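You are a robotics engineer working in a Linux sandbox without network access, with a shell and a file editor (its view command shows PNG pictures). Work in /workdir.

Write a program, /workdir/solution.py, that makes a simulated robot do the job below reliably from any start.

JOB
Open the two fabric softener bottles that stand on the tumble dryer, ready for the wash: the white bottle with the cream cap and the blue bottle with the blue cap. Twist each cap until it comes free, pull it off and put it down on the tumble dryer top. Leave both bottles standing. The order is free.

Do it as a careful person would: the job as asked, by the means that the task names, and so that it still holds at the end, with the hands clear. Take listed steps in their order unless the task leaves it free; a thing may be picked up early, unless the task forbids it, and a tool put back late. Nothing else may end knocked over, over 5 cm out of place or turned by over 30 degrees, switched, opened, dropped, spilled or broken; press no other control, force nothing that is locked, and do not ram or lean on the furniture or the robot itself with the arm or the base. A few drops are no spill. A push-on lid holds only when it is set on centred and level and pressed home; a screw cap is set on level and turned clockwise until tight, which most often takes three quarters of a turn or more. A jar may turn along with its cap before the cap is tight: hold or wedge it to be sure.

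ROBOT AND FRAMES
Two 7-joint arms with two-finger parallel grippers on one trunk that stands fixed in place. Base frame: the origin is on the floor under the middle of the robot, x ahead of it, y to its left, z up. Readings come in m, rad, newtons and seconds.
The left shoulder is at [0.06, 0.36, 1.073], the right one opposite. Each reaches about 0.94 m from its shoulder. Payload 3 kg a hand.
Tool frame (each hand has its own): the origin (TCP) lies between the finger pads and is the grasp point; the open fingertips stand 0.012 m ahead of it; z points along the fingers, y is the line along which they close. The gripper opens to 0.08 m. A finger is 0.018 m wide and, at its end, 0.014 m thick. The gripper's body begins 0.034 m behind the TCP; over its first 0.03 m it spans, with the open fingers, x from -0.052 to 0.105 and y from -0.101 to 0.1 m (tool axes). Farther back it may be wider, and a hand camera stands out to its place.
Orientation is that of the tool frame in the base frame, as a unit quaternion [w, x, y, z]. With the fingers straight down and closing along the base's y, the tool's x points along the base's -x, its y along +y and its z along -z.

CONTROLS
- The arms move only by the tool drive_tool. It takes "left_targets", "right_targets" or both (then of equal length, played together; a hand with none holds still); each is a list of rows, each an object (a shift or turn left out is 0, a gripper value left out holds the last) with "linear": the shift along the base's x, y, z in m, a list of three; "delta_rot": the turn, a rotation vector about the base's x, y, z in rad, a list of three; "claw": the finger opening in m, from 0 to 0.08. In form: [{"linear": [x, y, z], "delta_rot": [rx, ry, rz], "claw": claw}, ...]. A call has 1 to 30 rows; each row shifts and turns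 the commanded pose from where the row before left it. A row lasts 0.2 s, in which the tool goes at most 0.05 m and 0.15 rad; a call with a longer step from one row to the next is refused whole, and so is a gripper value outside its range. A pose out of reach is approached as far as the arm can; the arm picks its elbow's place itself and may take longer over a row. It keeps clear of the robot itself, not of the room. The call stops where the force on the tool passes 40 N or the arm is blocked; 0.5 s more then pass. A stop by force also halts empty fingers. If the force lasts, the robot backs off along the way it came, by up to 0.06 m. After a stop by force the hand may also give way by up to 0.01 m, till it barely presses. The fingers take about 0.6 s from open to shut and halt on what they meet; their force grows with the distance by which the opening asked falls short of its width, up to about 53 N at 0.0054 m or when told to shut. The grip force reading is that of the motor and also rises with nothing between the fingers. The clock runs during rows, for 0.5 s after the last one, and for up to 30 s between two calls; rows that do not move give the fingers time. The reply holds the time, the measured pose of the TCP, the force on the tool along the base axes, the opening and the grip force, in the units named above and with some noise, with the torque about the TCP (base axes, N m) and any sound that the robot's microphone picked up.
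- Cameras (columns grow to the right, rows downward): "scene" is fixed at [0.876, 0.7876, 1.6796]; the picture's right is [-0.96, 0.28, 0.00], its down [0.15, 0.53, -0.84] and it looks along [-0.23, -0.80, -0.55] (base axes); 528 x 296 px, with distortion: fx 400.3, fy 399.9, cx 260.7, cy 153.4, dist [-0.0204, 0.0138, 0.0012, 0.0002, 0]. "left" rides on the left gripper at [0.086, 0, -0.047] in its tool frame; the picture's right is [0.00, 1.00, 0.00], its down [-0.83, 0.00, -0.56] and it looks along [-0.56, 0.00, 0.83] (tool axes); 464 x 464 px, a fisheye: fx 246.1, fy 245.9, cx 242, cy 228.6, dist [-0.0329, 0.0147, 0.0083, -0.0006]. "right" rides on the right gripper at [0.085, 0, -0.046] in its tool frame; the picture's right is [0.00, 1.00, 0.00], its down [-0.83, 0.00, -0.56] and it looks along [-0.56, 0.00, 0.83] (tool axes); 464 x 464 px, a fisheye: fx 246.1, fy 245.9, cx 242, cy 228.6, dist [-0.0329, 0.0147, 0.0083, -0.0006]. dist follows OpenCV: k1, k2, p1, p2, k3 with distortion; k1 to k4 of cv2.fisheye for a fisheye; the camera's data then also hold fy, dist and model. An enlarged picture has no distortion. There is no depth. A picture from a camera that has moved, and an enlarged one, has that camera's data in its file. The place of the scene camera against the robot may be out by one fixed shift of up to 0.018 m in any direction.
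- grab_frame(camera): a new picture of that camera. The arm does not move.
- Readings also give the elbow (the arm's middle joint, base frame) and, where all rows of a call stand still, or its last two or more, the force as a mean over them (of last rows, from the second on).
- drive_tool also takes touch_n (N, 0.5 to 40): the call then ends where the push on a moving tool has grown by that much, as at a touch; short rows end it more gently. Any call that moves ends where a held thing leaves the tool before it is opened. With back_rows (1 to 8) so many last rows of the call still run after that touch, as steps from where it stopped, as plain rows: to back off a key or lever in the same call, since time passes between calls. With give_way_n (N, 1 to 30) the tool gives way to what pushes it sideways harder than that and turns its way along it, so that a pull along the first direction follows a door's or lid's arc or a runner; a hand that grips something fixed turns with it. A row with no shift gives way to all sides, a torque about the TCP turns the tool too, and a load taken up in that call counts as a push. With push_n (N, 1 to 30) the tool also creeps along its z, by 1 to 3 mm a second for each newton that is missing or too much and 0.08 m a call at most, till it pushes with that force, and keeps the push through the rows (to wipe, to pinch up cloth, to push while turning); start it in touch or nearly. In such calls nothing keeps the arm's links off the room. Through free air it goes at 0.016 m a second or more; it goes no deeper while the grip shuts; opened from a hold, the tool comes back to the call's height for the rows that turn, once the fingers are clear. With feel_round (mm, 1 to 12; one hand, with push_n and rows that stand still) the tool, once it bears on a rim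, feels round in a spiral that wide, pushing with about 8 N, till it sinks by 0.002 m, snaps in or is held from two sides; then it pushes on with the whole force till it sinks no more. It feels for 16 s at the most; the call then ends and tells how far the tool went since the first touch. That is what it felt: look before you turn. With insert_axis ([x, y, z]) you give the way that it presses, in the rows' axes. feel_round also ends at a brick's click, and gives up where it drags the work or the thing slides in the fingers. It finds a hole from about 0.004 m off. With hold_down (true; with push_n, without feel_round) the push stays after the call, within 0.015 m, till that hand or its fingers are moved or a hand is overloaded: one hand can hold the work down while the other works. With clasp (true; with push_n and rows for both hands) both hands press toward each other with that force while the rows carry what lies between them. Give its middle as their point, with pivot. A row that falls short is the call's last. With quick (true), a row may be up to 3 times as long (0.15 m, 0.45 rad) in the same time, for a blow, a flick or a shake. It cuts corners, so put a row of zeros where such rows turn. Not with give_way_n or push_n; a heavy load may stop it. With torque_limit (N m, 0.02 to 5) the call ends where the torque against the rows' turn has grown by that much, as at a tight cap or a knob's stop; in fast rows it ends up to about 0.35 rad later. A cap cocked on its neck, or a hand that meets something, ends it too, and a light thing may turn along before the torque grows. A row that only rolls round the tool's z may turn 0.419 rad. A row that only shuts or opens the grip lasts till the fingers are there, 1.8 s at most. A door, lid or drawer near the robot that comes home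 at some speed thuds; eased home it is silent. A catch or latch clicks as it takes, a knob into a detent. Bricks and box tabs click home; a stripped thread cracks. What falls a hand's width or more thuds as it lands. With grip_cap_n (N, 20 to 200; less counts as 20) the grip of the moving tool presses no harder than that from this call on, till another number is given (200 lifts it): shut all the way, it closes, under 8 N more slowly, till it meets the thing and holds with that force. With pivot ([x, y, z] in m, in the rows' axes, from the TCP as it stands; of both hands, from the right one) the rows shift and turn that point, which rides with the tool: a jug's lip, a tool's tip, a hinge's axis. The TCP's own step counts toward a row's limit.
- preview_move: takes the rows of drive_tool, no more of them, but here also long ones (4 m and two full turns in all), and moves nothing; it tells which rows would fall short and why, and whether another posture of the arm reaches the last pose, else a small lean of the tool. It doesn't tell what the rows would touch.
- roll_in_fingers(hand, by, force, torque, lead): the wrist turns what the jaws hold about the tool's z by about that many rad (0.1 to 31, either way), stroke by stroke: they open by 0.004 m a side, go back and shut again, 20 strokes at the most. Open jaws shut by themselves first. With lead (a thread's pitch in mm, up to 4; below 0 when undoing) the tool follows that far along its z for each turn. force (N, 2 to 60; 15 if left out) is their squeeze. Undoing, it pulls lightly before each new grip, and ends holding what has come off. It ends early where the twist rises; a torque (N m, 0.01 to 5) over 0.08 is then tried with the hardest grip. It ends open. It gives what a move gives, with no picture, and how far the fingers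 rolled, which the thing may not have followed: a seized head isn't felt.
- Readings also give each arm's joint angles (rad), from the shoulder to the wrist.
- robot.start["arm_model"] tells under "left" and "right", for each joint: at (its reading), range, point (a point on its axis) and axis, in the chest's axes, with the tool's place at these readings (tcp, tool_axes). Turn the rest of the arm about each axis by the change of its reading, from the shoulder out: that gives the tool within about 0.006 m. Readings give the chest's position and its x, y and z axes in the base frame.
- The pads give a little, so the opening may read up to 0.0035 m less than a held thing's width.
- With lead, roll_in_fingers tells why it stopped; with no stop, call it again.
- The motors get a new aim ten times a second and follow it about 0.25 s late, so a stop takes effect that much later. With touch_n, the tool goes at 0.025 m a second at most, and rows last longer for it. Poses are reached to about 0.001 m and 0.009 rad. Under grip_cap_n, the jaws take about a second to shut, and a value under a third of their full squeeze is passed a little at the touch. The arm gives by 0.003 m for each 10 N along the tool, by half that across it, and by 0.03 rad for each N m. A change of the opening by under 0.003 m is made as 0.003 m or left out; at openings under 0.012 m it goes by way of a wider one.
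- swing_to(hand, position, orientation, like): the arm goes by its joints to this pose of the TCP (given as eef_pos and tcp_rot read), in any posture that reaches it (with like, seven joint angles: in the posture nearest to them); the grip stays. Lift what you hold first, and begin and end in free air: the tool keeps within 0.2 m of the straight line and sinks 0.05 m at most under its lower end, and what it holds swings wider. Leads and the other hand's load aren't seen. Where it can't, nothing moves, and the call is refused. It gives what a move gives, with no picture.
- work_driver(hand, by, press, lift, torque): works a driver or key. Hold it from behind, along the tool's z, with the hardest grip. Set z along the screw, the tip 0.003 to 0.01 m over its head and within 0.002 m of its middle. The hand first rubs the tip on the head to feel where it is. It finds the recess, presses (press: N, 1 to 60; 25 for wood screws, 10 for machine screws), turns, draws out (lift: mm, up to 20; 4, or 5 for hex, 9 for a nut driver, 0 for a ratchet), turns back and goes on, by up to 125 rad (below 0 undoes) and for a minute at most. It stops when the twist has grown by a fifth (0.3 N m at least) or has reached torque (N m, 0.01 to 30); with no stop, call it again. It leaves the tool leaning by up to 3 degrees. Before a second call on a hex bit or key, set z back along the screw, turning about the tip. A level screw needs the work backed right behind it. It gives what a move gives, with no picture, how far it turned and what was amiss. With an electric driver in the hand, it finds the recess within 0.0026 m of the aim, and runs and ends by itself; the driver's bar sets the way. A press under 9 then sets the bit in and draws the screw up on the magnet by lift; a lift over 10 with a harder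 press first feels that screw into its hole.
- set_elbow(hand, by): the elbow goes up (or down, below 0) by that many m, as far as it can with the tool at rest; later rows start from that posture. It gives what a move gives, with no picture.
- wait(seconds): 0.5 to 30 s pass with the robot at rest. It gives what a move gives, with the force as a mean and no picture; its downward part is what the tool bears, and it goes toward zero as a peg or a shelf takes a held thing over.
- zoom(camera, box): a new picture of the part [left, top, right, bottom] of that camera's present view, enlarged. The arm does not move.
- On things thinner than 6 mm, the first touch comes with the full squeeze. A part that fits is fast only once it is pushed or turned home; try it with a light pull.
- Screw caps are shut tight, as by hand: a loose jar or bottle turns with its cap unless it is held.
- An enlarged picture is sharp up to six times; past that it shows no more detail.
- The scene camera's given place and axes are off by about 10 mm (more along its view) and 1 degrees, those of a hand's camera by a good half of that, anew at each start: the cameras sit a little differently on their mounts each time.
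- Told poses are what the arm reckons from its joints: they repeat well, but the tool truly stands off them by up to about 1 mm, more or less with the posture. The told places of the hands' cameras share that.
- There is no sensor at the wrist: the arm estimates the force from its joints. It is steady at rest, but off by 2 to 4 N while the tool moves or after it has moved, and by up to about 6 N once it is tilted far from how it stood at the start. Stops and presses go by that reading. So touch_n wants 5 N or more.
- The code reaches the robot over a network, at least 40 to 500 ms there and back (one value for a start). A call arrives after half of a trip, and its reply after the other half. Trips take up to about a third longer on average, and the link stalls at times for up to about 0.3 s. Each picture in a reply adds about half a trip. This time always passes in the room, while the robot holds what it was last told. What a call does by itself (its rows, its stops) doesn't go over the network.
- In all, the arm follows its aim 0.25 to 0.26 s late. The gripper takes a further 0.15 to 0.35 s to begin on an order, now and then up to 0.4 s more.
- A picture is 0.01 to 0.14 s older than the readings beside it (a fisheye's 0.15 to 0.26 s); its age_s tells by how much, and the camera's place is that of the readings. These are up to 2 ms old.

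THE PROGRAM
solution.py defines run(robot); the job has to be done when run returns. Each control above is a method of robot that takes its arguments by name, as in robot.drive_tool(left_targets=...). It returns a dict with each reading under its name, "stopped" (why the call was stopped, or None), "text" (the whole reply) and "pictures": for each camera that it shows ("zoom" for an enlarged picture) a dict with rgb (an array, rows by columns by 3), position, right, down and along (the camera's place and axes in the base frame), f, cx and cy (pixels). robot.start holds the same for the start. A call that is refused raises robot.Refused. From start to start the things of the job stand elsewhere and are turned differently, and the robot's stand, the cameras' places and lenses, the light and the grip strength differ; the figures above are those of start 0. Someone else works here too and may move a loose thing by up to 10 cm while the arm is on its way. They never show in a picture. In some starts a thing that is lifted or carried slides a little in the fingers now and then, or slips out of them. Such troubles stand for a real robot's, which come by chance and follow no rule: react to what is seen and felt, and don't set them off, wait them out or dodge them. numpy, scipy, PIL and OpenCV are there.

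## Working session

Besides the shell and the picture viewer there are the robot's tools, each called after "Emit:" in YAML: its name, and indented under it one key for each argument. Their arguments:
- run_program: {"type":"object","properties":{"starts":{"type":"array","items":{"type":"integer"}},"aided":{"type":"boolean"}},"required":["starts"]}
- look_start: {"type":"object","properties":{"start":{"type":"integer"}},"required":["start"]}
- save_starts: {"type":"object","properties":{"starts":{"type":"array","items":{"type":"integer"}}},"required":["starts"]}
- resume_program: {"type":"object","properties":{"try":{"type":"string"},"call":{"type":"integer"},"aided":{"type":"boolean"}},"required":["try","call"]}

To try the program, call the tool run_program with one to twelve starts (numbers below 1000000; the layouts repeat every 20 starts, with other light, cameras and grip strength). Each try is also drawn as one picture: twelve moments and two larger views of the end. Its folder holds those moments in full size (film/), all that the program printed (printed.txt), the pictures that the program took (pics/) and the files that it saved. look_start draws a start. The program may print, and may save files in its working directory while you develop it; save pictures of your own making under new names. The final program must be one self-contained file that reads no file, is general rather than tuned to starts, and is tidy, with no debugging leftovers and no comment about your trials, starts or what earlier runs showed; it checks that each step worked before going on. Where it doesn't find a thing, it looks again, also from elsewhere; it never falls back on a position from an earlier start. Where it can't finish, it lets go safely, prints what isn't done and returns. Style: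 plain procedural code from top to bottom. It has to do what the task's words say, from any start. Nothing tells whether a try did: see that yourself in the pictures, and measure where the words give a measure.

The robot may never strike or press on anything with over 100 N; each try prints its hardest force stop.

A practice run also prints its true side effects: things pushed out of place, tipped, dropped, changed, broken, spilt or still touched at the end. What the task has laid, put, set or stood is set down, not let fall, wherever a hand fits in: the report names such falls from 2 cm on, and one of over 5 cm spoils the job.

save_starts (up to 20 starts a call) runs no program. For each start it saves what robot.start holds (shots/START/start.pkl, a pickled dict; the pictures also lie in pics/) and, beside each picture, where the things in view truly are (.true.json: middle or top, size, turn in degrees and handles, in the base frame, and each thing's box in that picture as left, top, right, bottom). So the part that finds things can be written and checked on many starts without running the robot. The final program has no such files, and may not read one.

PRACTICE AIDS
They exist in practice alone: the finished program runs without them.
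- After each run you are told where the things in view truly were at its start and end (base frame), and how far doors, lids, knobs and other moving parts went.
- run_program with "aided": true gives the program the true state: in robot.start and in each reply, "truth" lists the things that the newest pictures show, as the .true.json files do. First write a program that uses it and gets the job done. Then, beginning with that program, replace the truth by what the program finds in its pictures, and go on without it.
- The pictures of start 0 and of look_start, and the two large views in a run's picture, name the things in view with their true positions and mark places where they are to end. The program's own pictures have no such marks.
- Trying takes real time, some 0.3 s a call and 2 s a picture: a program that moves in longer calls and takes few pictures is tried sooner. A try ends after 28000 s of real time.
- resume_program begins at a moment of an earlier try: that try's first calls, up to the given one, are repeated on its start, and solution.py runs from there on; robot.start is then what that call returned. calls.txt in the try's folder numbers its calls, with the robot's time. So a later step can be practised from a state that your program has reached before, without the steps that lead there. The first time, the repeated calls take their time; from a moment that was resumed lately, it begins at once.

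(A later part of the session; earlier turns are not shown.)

View /workdir/m_scene.png

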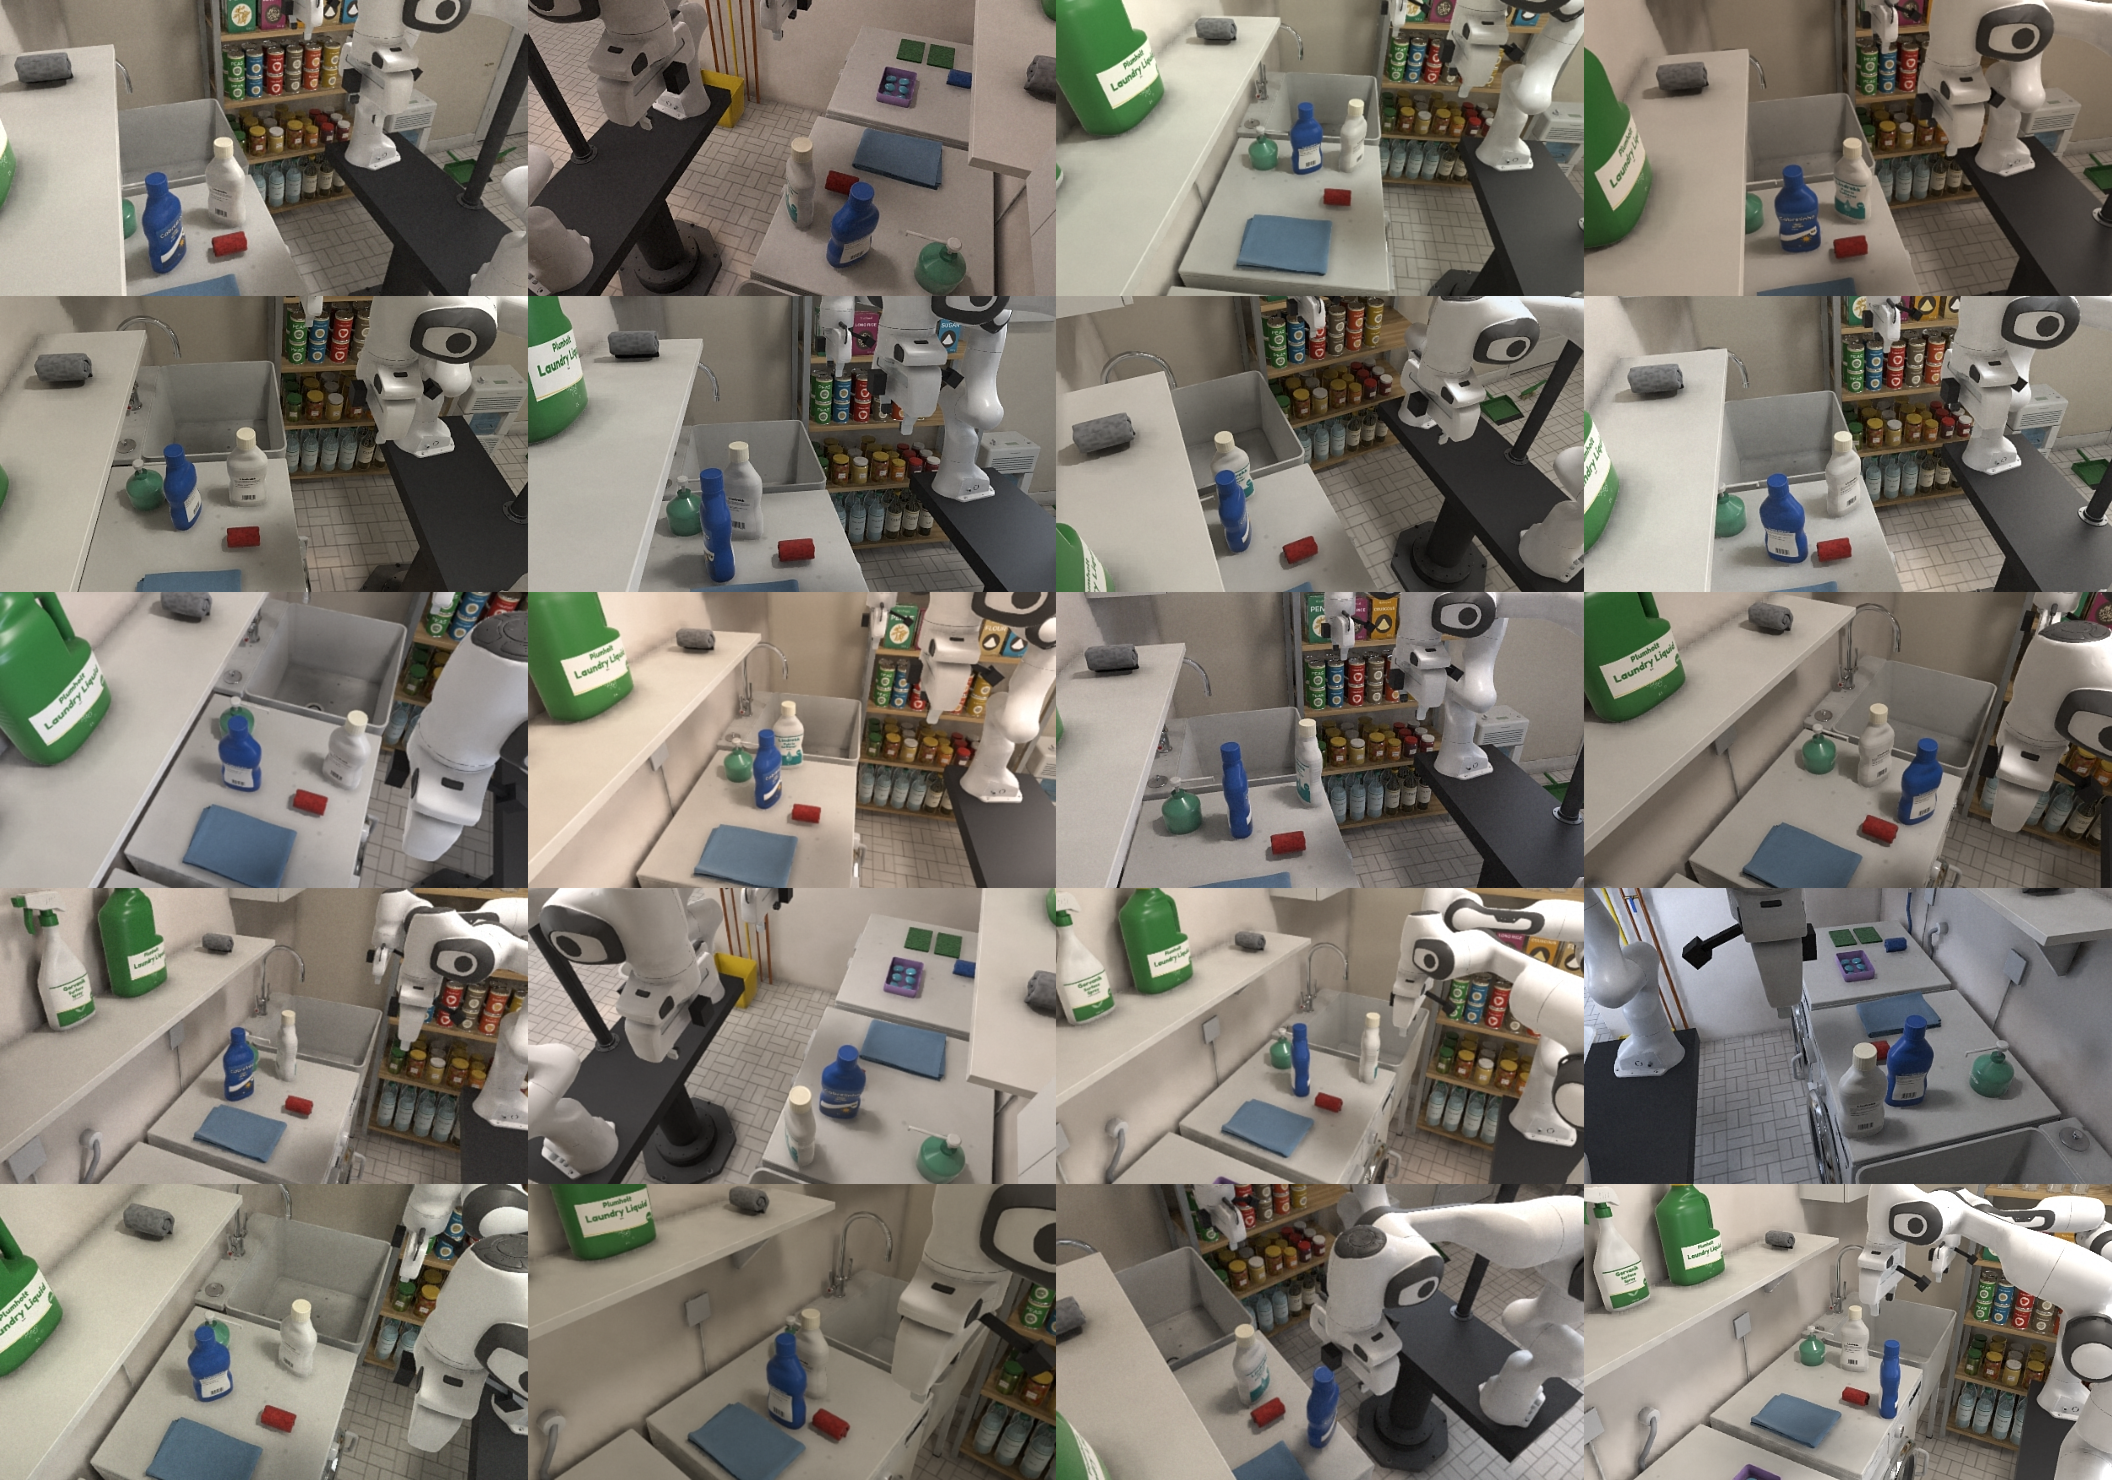

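View /workdir/m_left.png

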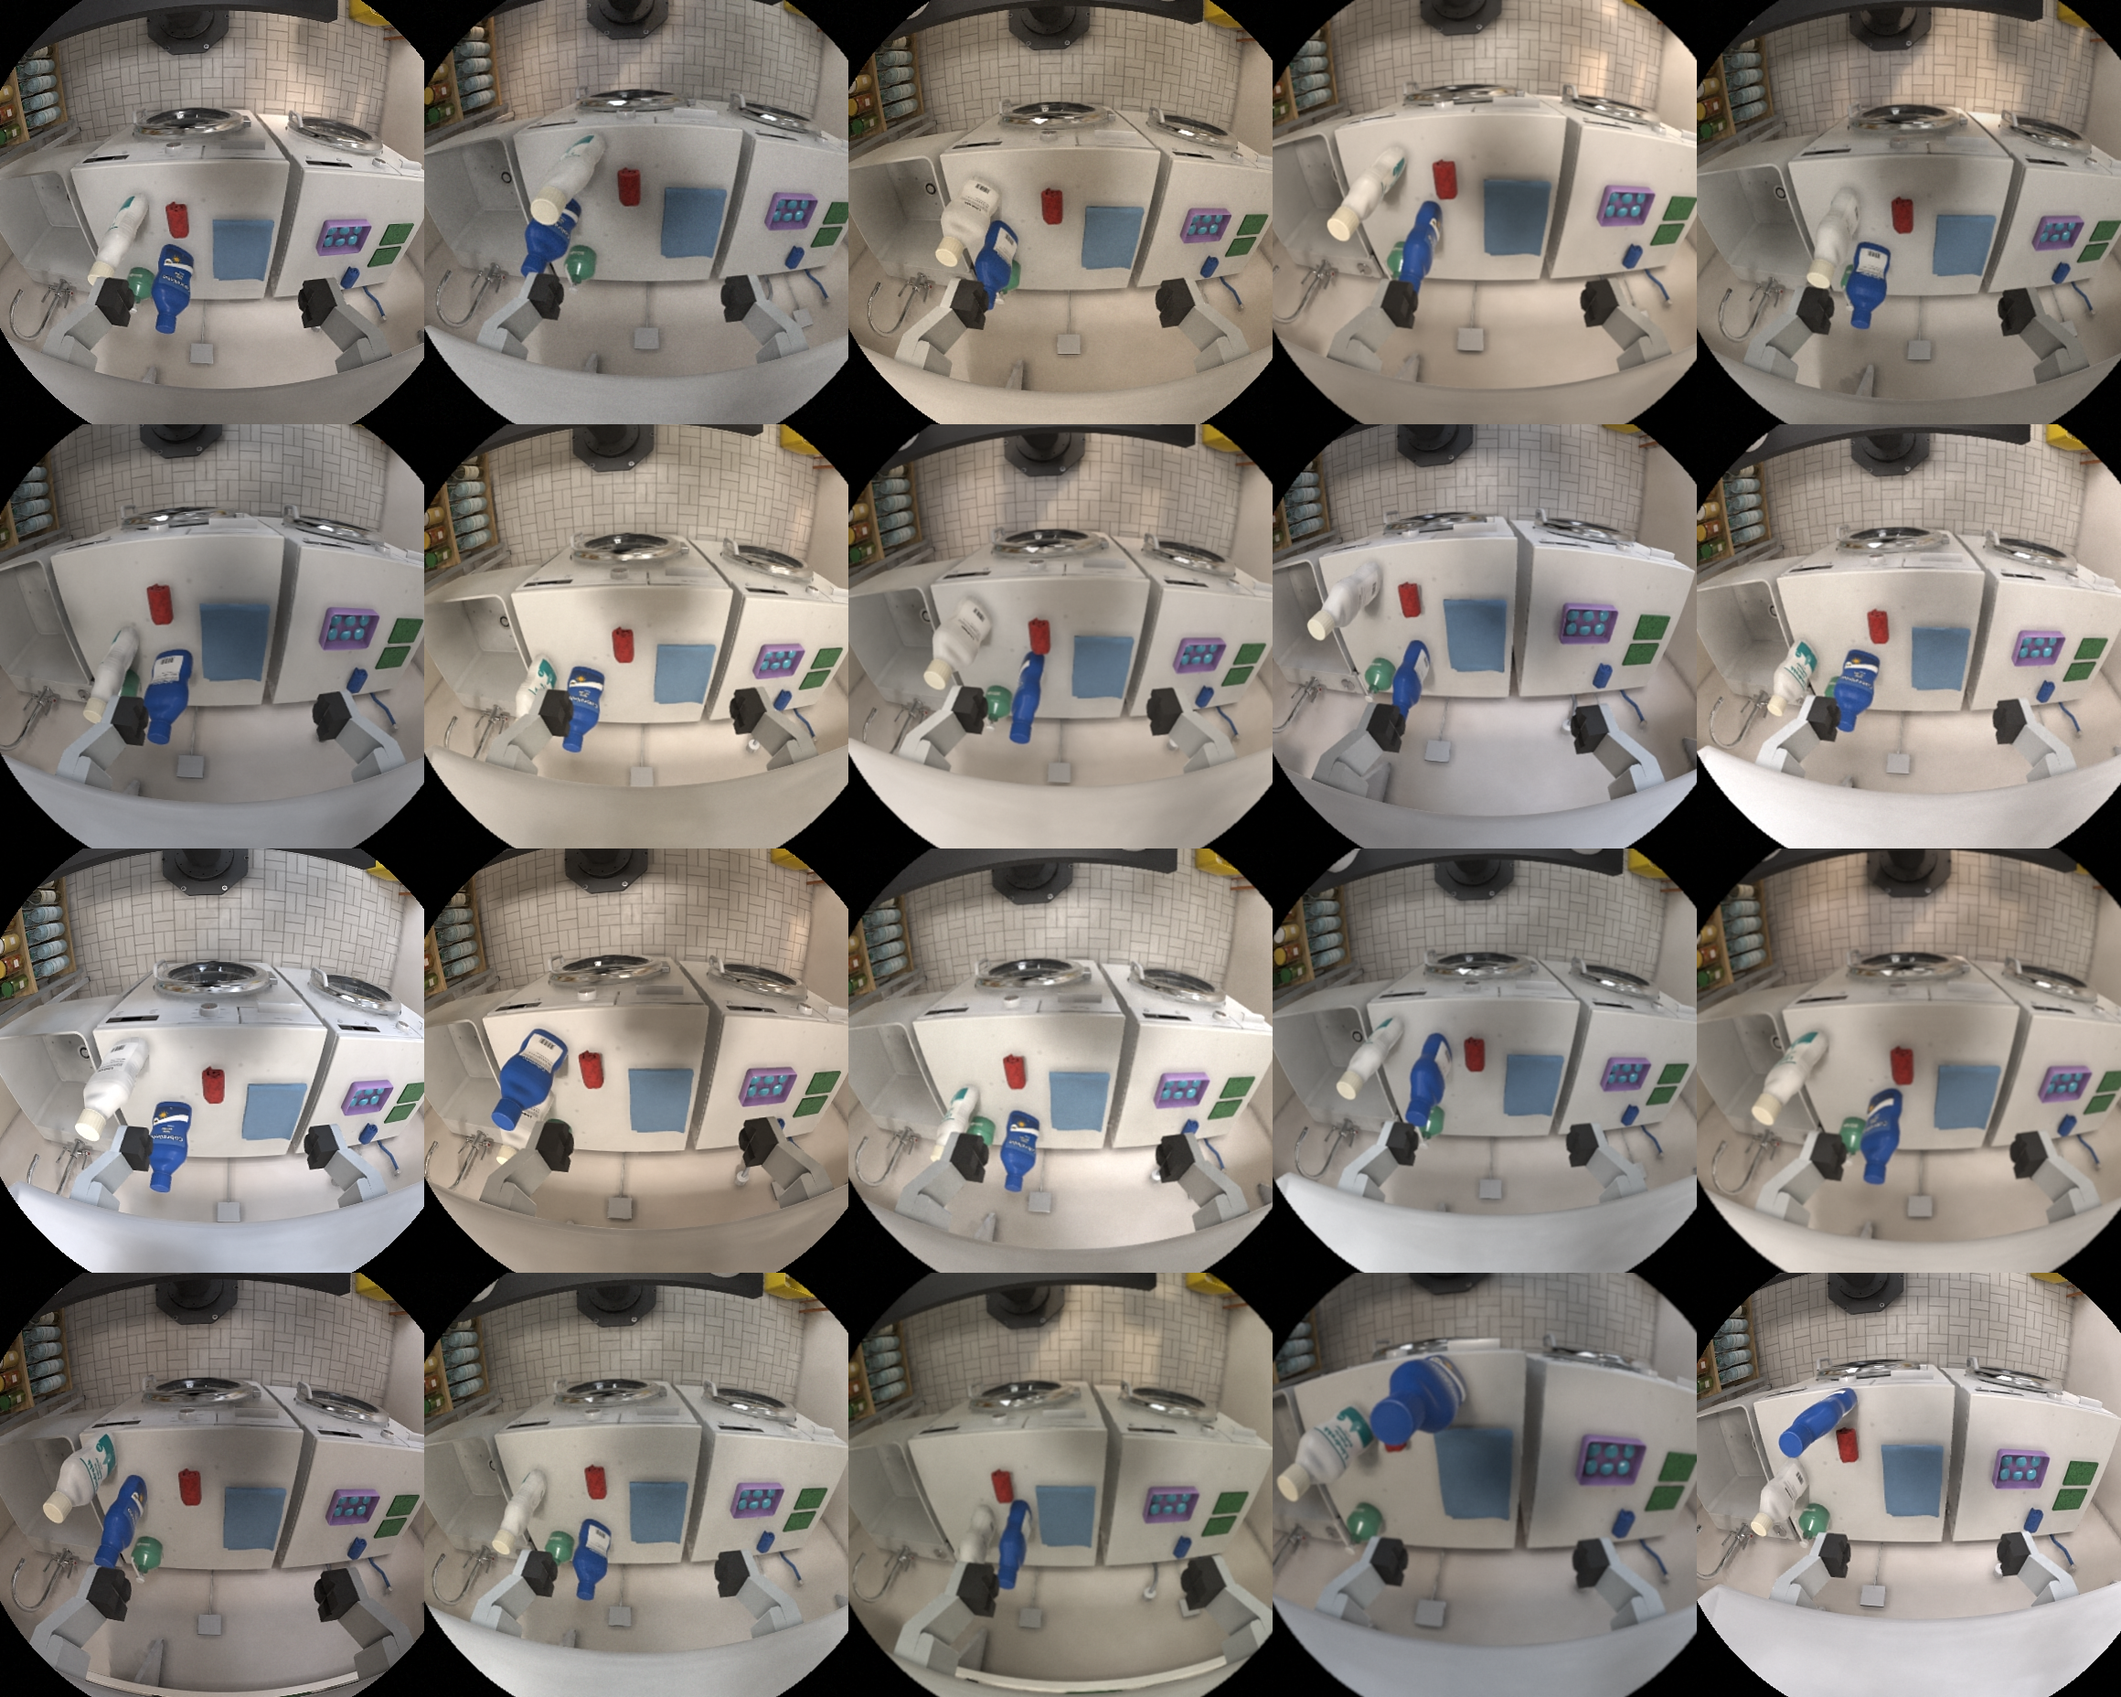

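View /workdir/m_right.png

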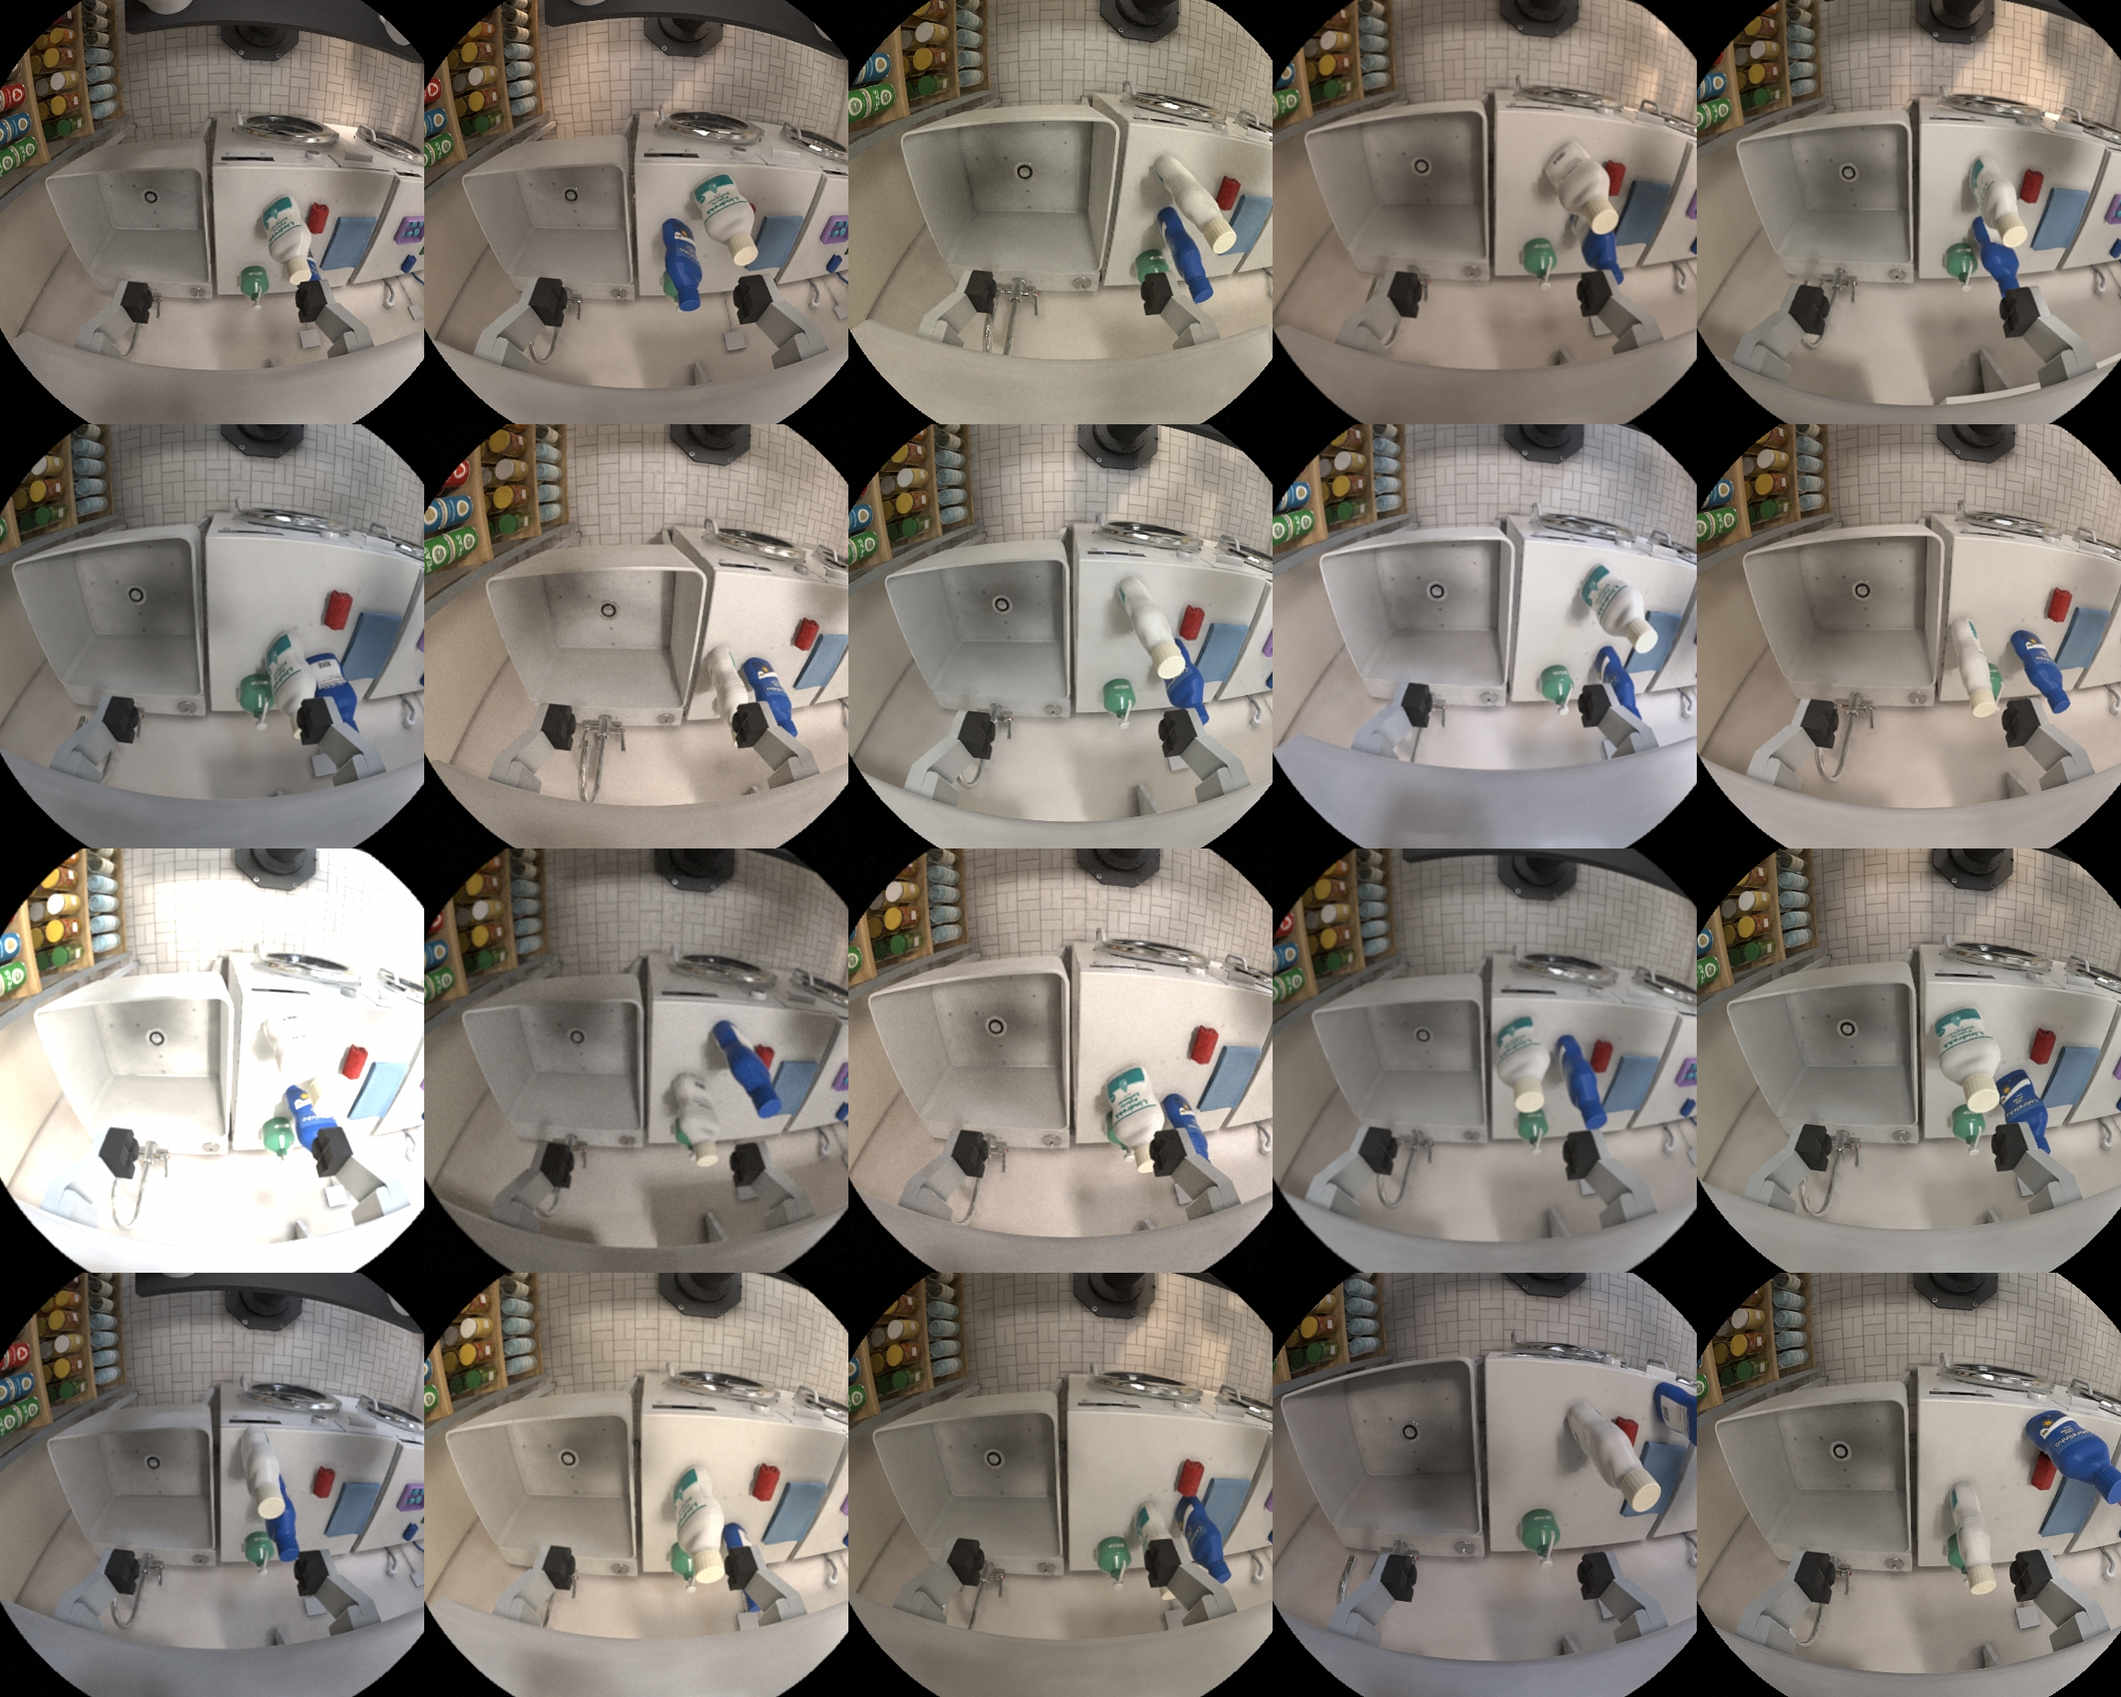

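```bash
cd /workdir; cat > solution.py <<'E'
import numpy as np, pickle
def run(robot):
    s=robot.start
    print(s.get('truth'))
    pics=[]
    for t in s['truth'] if isinstance(s['truth'],list) else s['truth']['things']:
        if t['name']!='fabric softener': continue
        for cam in ['scene']:
            p=s['pictures'][cam]
            d=np.array(t['centre'])-p['position']
            u=p['cx']+p['f']*d@p['right']/(d@p['along']); v=p['cy']+p['f']*d@p['down']/(d@p['along'])
            r=robot.zoom(camera=cam,box=[int(u-60),int(v-60),int(u+60),int(v+60)])
            print(r['text']); print({k:v for k,v in r['pictures']['zoom'].items() if k!='rgb'}, r['pictures']['zoom']['rgb'].shape)
    r=robot.preview_move(right_targets=[{'linear':[0.4,0.1,-0.2]}])
    print(r)
    r=robot.drive_tool(right_targets=[{'linear':[0.0,0.0,0.01]}])
    print({k:v for k,v in r.items() if k!='pictures'}, r['pictures'].keys())
    print(dir(robot))
E
```

```text
(no output)
```

Emit:
run_program:
  starts: [2]
  aided: true

```text
start 2: the program ran to its end; ended at 1 s after 4 calls; force stops 0; side effects: none; picture: runs/002_start2/film.png
truly, at the start (base frame, m): fabric softener middle [0.679, -0.126, 0.981], turned 58.0 degrees; tumble dryer top top [0.855, 0.05, 0.85], turned -90.0 degrees; fabric softener middle [0.837, -0.091, 0.981], turned 28.0 degrees; lid middle [0.679, -0.126, 1.098], turned 58.0 degrees; lid middle [0.837, -0.091, 1.098], turned 28.0 degrees
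truly, at the end (base frame, m): fabric softener middle [0.679, -0.126, 0.981], turned 58.0 degrees; tumble dryer top top [0.855, 0.05, 0.85], turned -90.0 degrees; fabric softener middle [0.837, -0.091, 0.981], turned 28.0 degrees; lid middle [0.679, -0.126, 1.098], turned 58.0 degrees; lid middle [0.837, -0.091, 1.098], turned 28.0 degrees
nleft_elbow: [0.082, 0.34, 1.3983]\nright_eef_pos: [0.5625, -0.378, 1.2809]\nright_tcp_rot: [0.0, 0.0, 1.0, 0.0]\nright_force: [-0.3, -1.5, -2.5]\nright_ft_torque: [0.17, -0.04, -0.16]\nright_grip_width: 0.0801\nright_gripper_force: 0.0\nright_joint angles: [-0.026, -0.155, -0.009, 1.707, -0.002, 1.59, -0.035]\nright_elbow: [0.0929, -0.3619, 1.3979]\nright joints allow a turn about the tool's z of: [2.094, -3.665]\nchest position: [0.0, 0.0002, 1.0731]\nchest axes: [[1.0, 0.0, 0.0], [0.0, 1.0, 0.0], [0.0, 0.0, 1.0]]", 'time_s': 1.0, 'left_eef_pos': [0.4736, 0.1059, 1.3282], 'left_tcp_rot': [0.0, 0.0, 1.0, 0.0], 'left_force': [0.0, 0.1, -0.1], 'left_ft_torque': [-0.01, 0.02, -0.01], 'left_grip_width': 0.0801, 'left_gripper_force': 0.1, 'left_joint angles': [0.428, -0.168, 0.106, 1.593, 0.019, 1.714, 0.536], 'left_elbow': [0.082, 0.34, 1.3983], 'right_eef_pos': [0.5625, -0.378, 1.2809], 'right_tcp_rot': [0.0, 0.0, 1.0, 0.0], 'right_force': [-0.3, -1.5, -2.5], 'right_ft_torque': [0.17, -0.04, -0.16], 'right_grip_width': 0.0801, 'right_gripper_force': 0.0, 'right_joint angles': [-0.026, -0.155, -0.009, 1.707, -0.002, 1.59, -0.035], 'right_elbow': [0.0929, -0.3619, 1.3979], "right joints allow a turn about the tool's z of": [2.094, -3.665], 'chest position': [0.0, 0.0002, 1.0731], 'chest axes': [[1.0, 0.0, 0.0], [0.0, 1.0, 0.0], [0.0, 0.0, 1.0]], 'truth': [{'name': 'fabric softener', 'centre': [0.679, -0.126, 0.981], 'size': [0.112, 0.066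, 0.263], 'yaw': 58.0, 'tilt': 0, 'foot_top_z': [0.85, 1.113]}, {'name': 'tumble dryer top', 'top': [0.855, 0.05, 0.85], 'size': [0.58, 0.55], 'yaw': -90.0}, {'name': 'fabric softener', 'centre': [0.837, -0.091, 0.981], 'size': [0.112, 0.066, 0.263], 'yaw': 28.0, 'tilt': 0, 'foot_top_z': [0.85, 1.113]}, {'name': 'lid', 'centre': [0.679, -0.126, 1.098], 'size': [0.05, 0.05, 0.036], 'yaw': 58.0, 'tilt': 0, 'foot_top_z': [1.08, 1.116]}, {'name': 'lid', 'centre': [0.837, -0.091, 1.098], 'size': [0.05, 0.05, 0.036], 'yaw': 28.0, 'tilt': 0, 'foot_top_z': [1.08, 1.116]}]} dict_keys([])
['Refused', '__class__', '__delattr__', '__dict__', '__dir__', '__doc__', '__eq__', '__firstlineno__', '__format__', '__ge__', '__getattr__', '__getattribute__', '__getstate__', '__gt__', '__hash__', '__init__', '__init_subclass__', '__le__', '__lt__', '__module__', '__ne__', '__new__', '__reduce__', '__reduce_ex__', '__repr__', '__setattr__', '__sizeof__', '__static_attributes__', '__str__', '__subclasshook__', '__weakref__', '_answer', '_n', 'start']
```

```bash
cd /workdir; ls -R runs/002_start2 | head -40; cut -c1-1200 runs/002_start2/printed.txt; cat runs/002_start2/calls.txt; python3 -c "
import cv2,glob,numpy as np
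f=sorted(glob.glob('runs/002_start2/pics/*zoom*.png')); print(f)
cv2.imwrite('t.png',np.hstack([cv2.imread(x) for x in f]))"
```

```text
runs/002_start2:
calls.txt
film
film.png
pics
printed.txt
solution.py

runs/002_start2/film:
00_0s.png
01_0s.png
02_0s.png
03_0s.png
04_0s.png
05_0s.png
06_1s.png
07_1s.png
08_1s.png
09_1s.png
10_1s.png
11_1s.png

runs/002_start2/pics:
000_left.json
000_left.png
000_right.json
000_right.png
000_scene.json
000_scene.png
001_zoom.json
001_zoom.png
002_zoom.json
002_zoom.png
[{'name': 'fabric softener', 'centre': [0.679, -0.126, 0.981], 'size': [0.112, 0.066, 0.263], 'yaw': 58.0, 'tilt': 0, 'foot_top_z': [0.85, 1.113]}, {'name': 'tumble dryer top', 'top': [0.855, 0.05, 0.85], 'size': [0.58, 0.55], 'yaw': -90.0}, {'name': 'fabric softener', 'centre': [0.837, -0.091, 0.981], 'size': [0.112, 0.066, 0.263], 'yaw': 28.0, 'tilt': 0, 'foot_top_z': [0.85, 1.113]}, {'name': 'lid', 'centre': [0.679, -0.126, 1.098], 'size': [0.05, 0.05, 0.036], 'yaw': 58.0, 'tilt': 0, 'foot_top_z': [1.08, 1.116]}, {'name': 'lid', 'centre': [0.837, -0.091, 1.098], 'size': [0.05, 0.05, 0.036], 'yaw': 28.0, 'tilt': 0, 'foot_top_z': [1.08, 1.116]}]
2.46 times; it has an f, cx and cy of its own
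{'position': array([0.7139, 0.7704, 1.6844]), 'right': array([-0.9955, -0.0949,  0.    ]), 'down': array([-0.0614,  0.6443, -0.7623]), 'along': array([ 0.0724, -0.7589, -0.6472]), 'f': 794.7, 'cx': 181.8, 'cy': 176.3, 'age_s': 0.096} (296, 528, 3)
2.46 times; it has an f, cx and cy of its own
{'position': array([0.7139, 0.7704, 1.6844]), 'right': array([-0.9955, -0.0949,  0.    ]), 'down': array([-0.0614,  0.6443, -0.7623]), 'along': array([ 0.0724, -0.7589, -0.6472]), 'f': 795.3, 'cx': 295.3, 'cy': 168.9, 'age_s': 0.096} (296, 528, 3)
{'stopped': None, 'text': 'right hand would fall short: row 1 (row 1: the arm is stretched; short by 0.175 m and 0.0 rad; no clear posture reaches the last pose from here)', 'right hand would fall short': 'row 1 (row 1: the arm is stretched; short by 0.175 m and 0.0 rad; no clear posture reaches the last pose from here)', 'truth': [{'name': 'fabric softener', 'centre': [0.679, -0.126, 0.981], 'size': [0.112, 0.066, 0.263], 'yaw': 58.0, 'tilt': 0, 'foot_top_z': [0.85, 1.113]}, {'name': 'tumble dryer top', 'top': [0.855, 0.05, 0.85], 'size': [0.58, 0.55], 'yaw': -90.0}, {'name': 'fabric softener', 'centre': [0.837, -0.091, 0.981], 'size': [0.112, 0.066, 0.263], 'yaw': 28.0, 'tilt': 0, 'foot_top_z': [0.85, 1.113]}, {'name': 'lid', 'centre': [0.679, -0.126, 1.098], 'size': [0.05, 0.05, 0.036], 'yaw': 58.0, 'tilt': 0, 'foot_top_z': [1.08, 1.116]}, {'name': 'lid', 'centre': [0.837, -0.091, 1.098], 'size': [0.05, 0.05, 0.036], 'yaw': 28.0, 'tilt': 0, 'foot_top_z': [1.08, 1.116]}], 'pictures': {}}
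{'stopped': None, 'text': "time_s: 1.0\nleft_eef_pos: [0.4736, 0.1059, 1.3282]\nleft_tcp_rot: [0.0, 0.0, 1.0, 0.0]\nleft_force: [0.0, 0.1, -0.1]\nleft_ft_torque: [-0.01, 0.02, -0.01]\nleft_grip_width: 0.0801\nleft_gripper_force: 0.1\nleft_joint angles: [0.428, -0.168, 0.106, 1.593, 0.019, 1.714, 0.536]\nleft_elbow: [0.082, 0.34, 1.3983]\nright_eef_pos: [0.5625, -0.378, 1.2809]\nright_tcp_rot: [0.0, 0.0, 1.0, 0.0]\nright_force: [-0.3, -1.5, -2.5]\nright_ft_torque: [0.17, -0.04, -0.16]\nright_grip_width: 0.0801\nright_gripper_force: 0.0\nright_joint angles: [-0.026, -0.155, -0.009, 1.707, -0.002, 1.59, -0.035]\nright_elbow: [0.0929, -0.3619, 1.3979]\nright joints allow a turn about the tool's z of: [2.094, -3.665]\nchest position: [0.0, 0.0002, 1.0731]\nchest axes: [[1.0, 0.0, 0.0], [0.0, 1.0, 0.0], [0.0, 0.0, 1.0]]", 'time_s': 1.0, 'left_eef_pos': [0.4736, 0.1059, 1.3282], 'left_tcp_rot': [0.0, 0.0, 1.0, 0.0], 'left_force': [0.0, 0.1, -0.1], 'left_ft_torque': [-0.01, 0.02, -0.01], 'left_grip_width': 0.0801, 'left_gripper_force': 0.1, 'left_joint angles': [0.428, -0.168, 0.106, 1.593, 0.019, 1.714, 0.536], 'left_elbow': [0.082, 0.34, 1.3983], 'right_eef_pos': [0.5625, -0.378, 1.2809]
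['Refused', '__class__', '__delattr__', '__dict__', '__dir__', '__doc__', '__eq__', '__firstlineno__', '__format__', '__ge__', '__getattr__', '__getattribute__', '__getstate__', '__gt__', '__hash__', '__init__', '__init_subclass__', '__le__', '__lt__', '__module__', '__ne__', '__new__', '__reduce__', '__reduce_ex__', '__repr__', '__setattr__', '__sizeof__', '__static_attributes__', '__str__', '__subclasshook__', '__weakref__', '_answer', '_n', 'start']
1 0.1 s zoom
2 0.2 s zoom
3 0.3 s preview_move
4 1.0 s drive_tool
['runs/002_start2/pics/001_zoom.png', 'runs/002_start2/pics/002_zoom.png']
```

View /workdir/t.png

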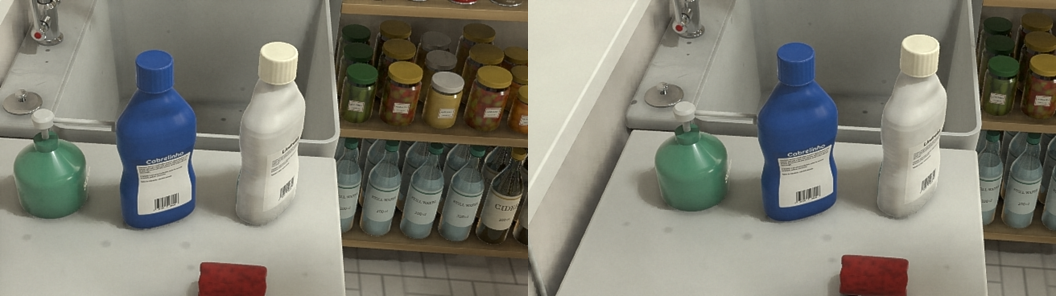

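```bash
cd /workdir; cat > kin.py <<'E'
import numpy as np, pickle
from scipy.spatial.transform import Rotation as Rot
def rod(a,t):
    K=np.array([[0,-a[2],a[1]],[a[2],0,-a[0]],[-a[1],a[0],0]])
    return np.eye(3)+np.sin(t)*K+(1-np.cos(t))*K@K
class Arm:
    def __init__(s,start,hand):
        m=start['arm_model'][hand]; c=np.array(start['chest position'])
        s.at=np.array(m['at']); s.rng=np.array(m['range']); s.pt=np.array(m['point'])+c
        s.ax=np.array(m['axis']); s.ax/=np.linalg.norm(s.ax,axis=1)[:,None]
        s.tcp=np.array(m['tcp'])+c; s.R=np.array(m['tool_axes']).T
        u,_,v=np.linalg.svd(s.R); s.R=u@v
    def fk(s,q):
        R=np.eye(3); t=np.zeros(3); P=[];A=[]
        for i in range(7):
            P.append(R@s.pt[i]+t); A.append(R@s.ax[i])
            r=rod(s.ax[i],q[i]-s.at[i]); t=t+R@(s.pt[i]-r@s.pt[i]); R=R@r
        return R@s.tcp+t,R@s.R,np.array(P),np.array(A)
    def ik(s,p,Rt,q,it=60,margin=0.03):
        q=np.array(q,float)
        for _ in range(it):
            x,R,P,A=s.fk(q)
            e=np.r_[p-x,0.3*Rot.from_matrix(Rt@R.T).as_rotvec()]
            if np.linalg.norm(e)<2e-4: return q,0
            J=np.vstack([np.cross(A,x-P).T,0.3*A.T])
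            dq=J.T@np.linalg.solve(J@J.T+1e-3*np.eye(6),e)
            dq*=min(1,0.4/np.abs(dq).max())
            q=np.clip(q+dq,s.rng[:,0]+margin,s.rng[:,1]-margin)
        return q,np.linalg.norm(e)
def tool(az,pitch,flip=False):
    # z points at azimuth az, pitched down by pitch; camera (tool x) on the upper/back side
    z=np.array([np.cos(az)*np.cos(pitch),np.sin(az)*np.cos(pitch),-np.sin(pitch)])
    y=np.array([-np.sin(az),np.cos(az),0.])
    if flip: y=-y
    return np.column_stack([np.cross(y,z),y,z])
E
python3 -c "
from kin import *
s=pickle.load(open('shots/0/start.pkl','rb'))
np.set_printoptions(precision=3,suppress=True)
for h in ['left','right']:
    a=Arm(s,h)
    x,R,P,A=a.fk(np.zeros(7)); print(h,x,R,P,A,sep='\n')
print(tool(0,np.pi/2)); print(tool(0,0))
"
```

```text
left
[-0.028  0.36   1.98 ]
[[ 1. -0.  0.]
 [ 0.  1.  0.]
 [-0. -0.  1.]]
[[ 0.06   0.36   1.073]
 [ 0.06   0.36   1.073]
 [ 0.06   0.36   1.389]
 [ 0.143  0.36   1.389]
 [ 0.06   0.36   1.773]
 [ 0.06   0.36   1.773]
 [-0.028  0.36   1.88 ]]
[[ 0.  0. -1.]
 [-0.  1.  0.]
 [ 0. -0. -1.]
 [-0.  1. -0.]
 [-0. -0. -1.]
 [-0.  1.  0.]
 [-0. -0. -1.]]
right
[-0.028 -0.36   1.98 ]
[[ 1.  0. -0.]
 [-0.  1. -0.]
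 [ 0.  0.  1.]]
[[ 0.06  -0.36   1.073]
 [ 0.06  -0.36   1.073]
 [ 0.06  -0.36   1.389]
 [ 0.143 -0.36   1.389]
 [ 0.06  -0.36   1.773]
 [ 0.06  -0.36   1.773]
 [-0.028 -0.36   1.88 ]]
[[ 0.  0.  1.]
 [-0.  1.  0.]
 [ 0. -0.  1.]
 [ 0.  1.  0.]
 [ 0. -0.  1.]
 [ 0.  1.  0.]
 [-0. -0.  1.]]
[[-1. -0.  0.]
 [ 0.  1.  0.]
 [-0.  0. -1.]]
[[-0. -0.  1.]
 [ 0.  1.  0.]
 [-1.  0. -0.]]
```

```bash
cd /workdir; cat > t1.py <<'E'
from kin import *
s=pickle.load(open('shots/0/start.pkl','rb'))
np.set_printoptions(precision=2,suppress=True,linewidth=200)
a=Arm(s,'left')
rng=np.random.default_rng(0)
for pitch in [0,10]:
  for flip in [True]:
    az=np.radians(-43); R=tool(az,np.radians(pitch),flip); p=np.array([0.696,-0.061,0.96])-0.025*R[:,2]
    sols=[]
    for k in range(150):
        q,e=a.ik(p,R,rng.uniform(a.rng[:,0],a.rng[:,1]))
        if e==0 and q[1]>0: sols.append(q)
    print(pitch,flip,len(sols))
    for q in sorted(sols,key=lambda q:q[6])[::2]:
        x,_,P,A=a.fk(q); print(q,'elbow',P[3],'wrist',P[4])
E
python3 t1.py; python3 -c "
import cv2,numpy as np
a=cv2.imread('shots/15/pics/000_scene.png')[:150,:260]; b=cv2.imread('shots/5/pics/000_scene.png')[:150,260:520]
c=cv2.imread('shots/19/pics/000_scene.png')[:150,260:520]; d=cv2.imread('shots/1/pics/000_scene.png')[:150,:260]
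cv2.imwrite('t.png',cv2.resize(np.vstack([np.hstack([a,b]),np.hstack([c,d])]),None,fx=2.2,fy=2.2,interpolation=cv2.INTER_CUBIC))"
```

```text
0 True 12
[-0.63  1.7   1.45  1.79  2.8   0.42 -1.36] elbow [0.36 0.48 1.02] wrist [0.59 0.16 0.98]
[-0.61  1.51  1.37  1.81  2.75  0.49 -1.11] elbow [0.37 0.47 1.08] wrist [0.58 0.16 1.  ]
[-0.55  1.25  1.25  1.85  2.72  0.59 -0.82] elbow [0.36 0.45 1.15] wrist [0.57 0.14 1.02]
[-0.42  0.98  1.06  1.88  2.72  0.69 -0.52] elbow [0.35 0.41 1.22] wrist [0.56 0.13 1.04]
[-0.13  0.7   0.72  1.92  2.78  0.82 -0.2 ] elbow [0.32 0.34 1.28] wrist [0.54 0.11 1.05]
[ 0.17  0.58  0.39  1.94  2.82  0.88 -0.01] elbow [0.29 0.29 1.3 ] wrist [0.53 0.1  1.05]
10 True 2
[0.46 0.51 0.1  1.87 2.82 0.65 0.17] elbow [0.26 0.25 1.31] wrist [0.53 0.07 1.09]
```

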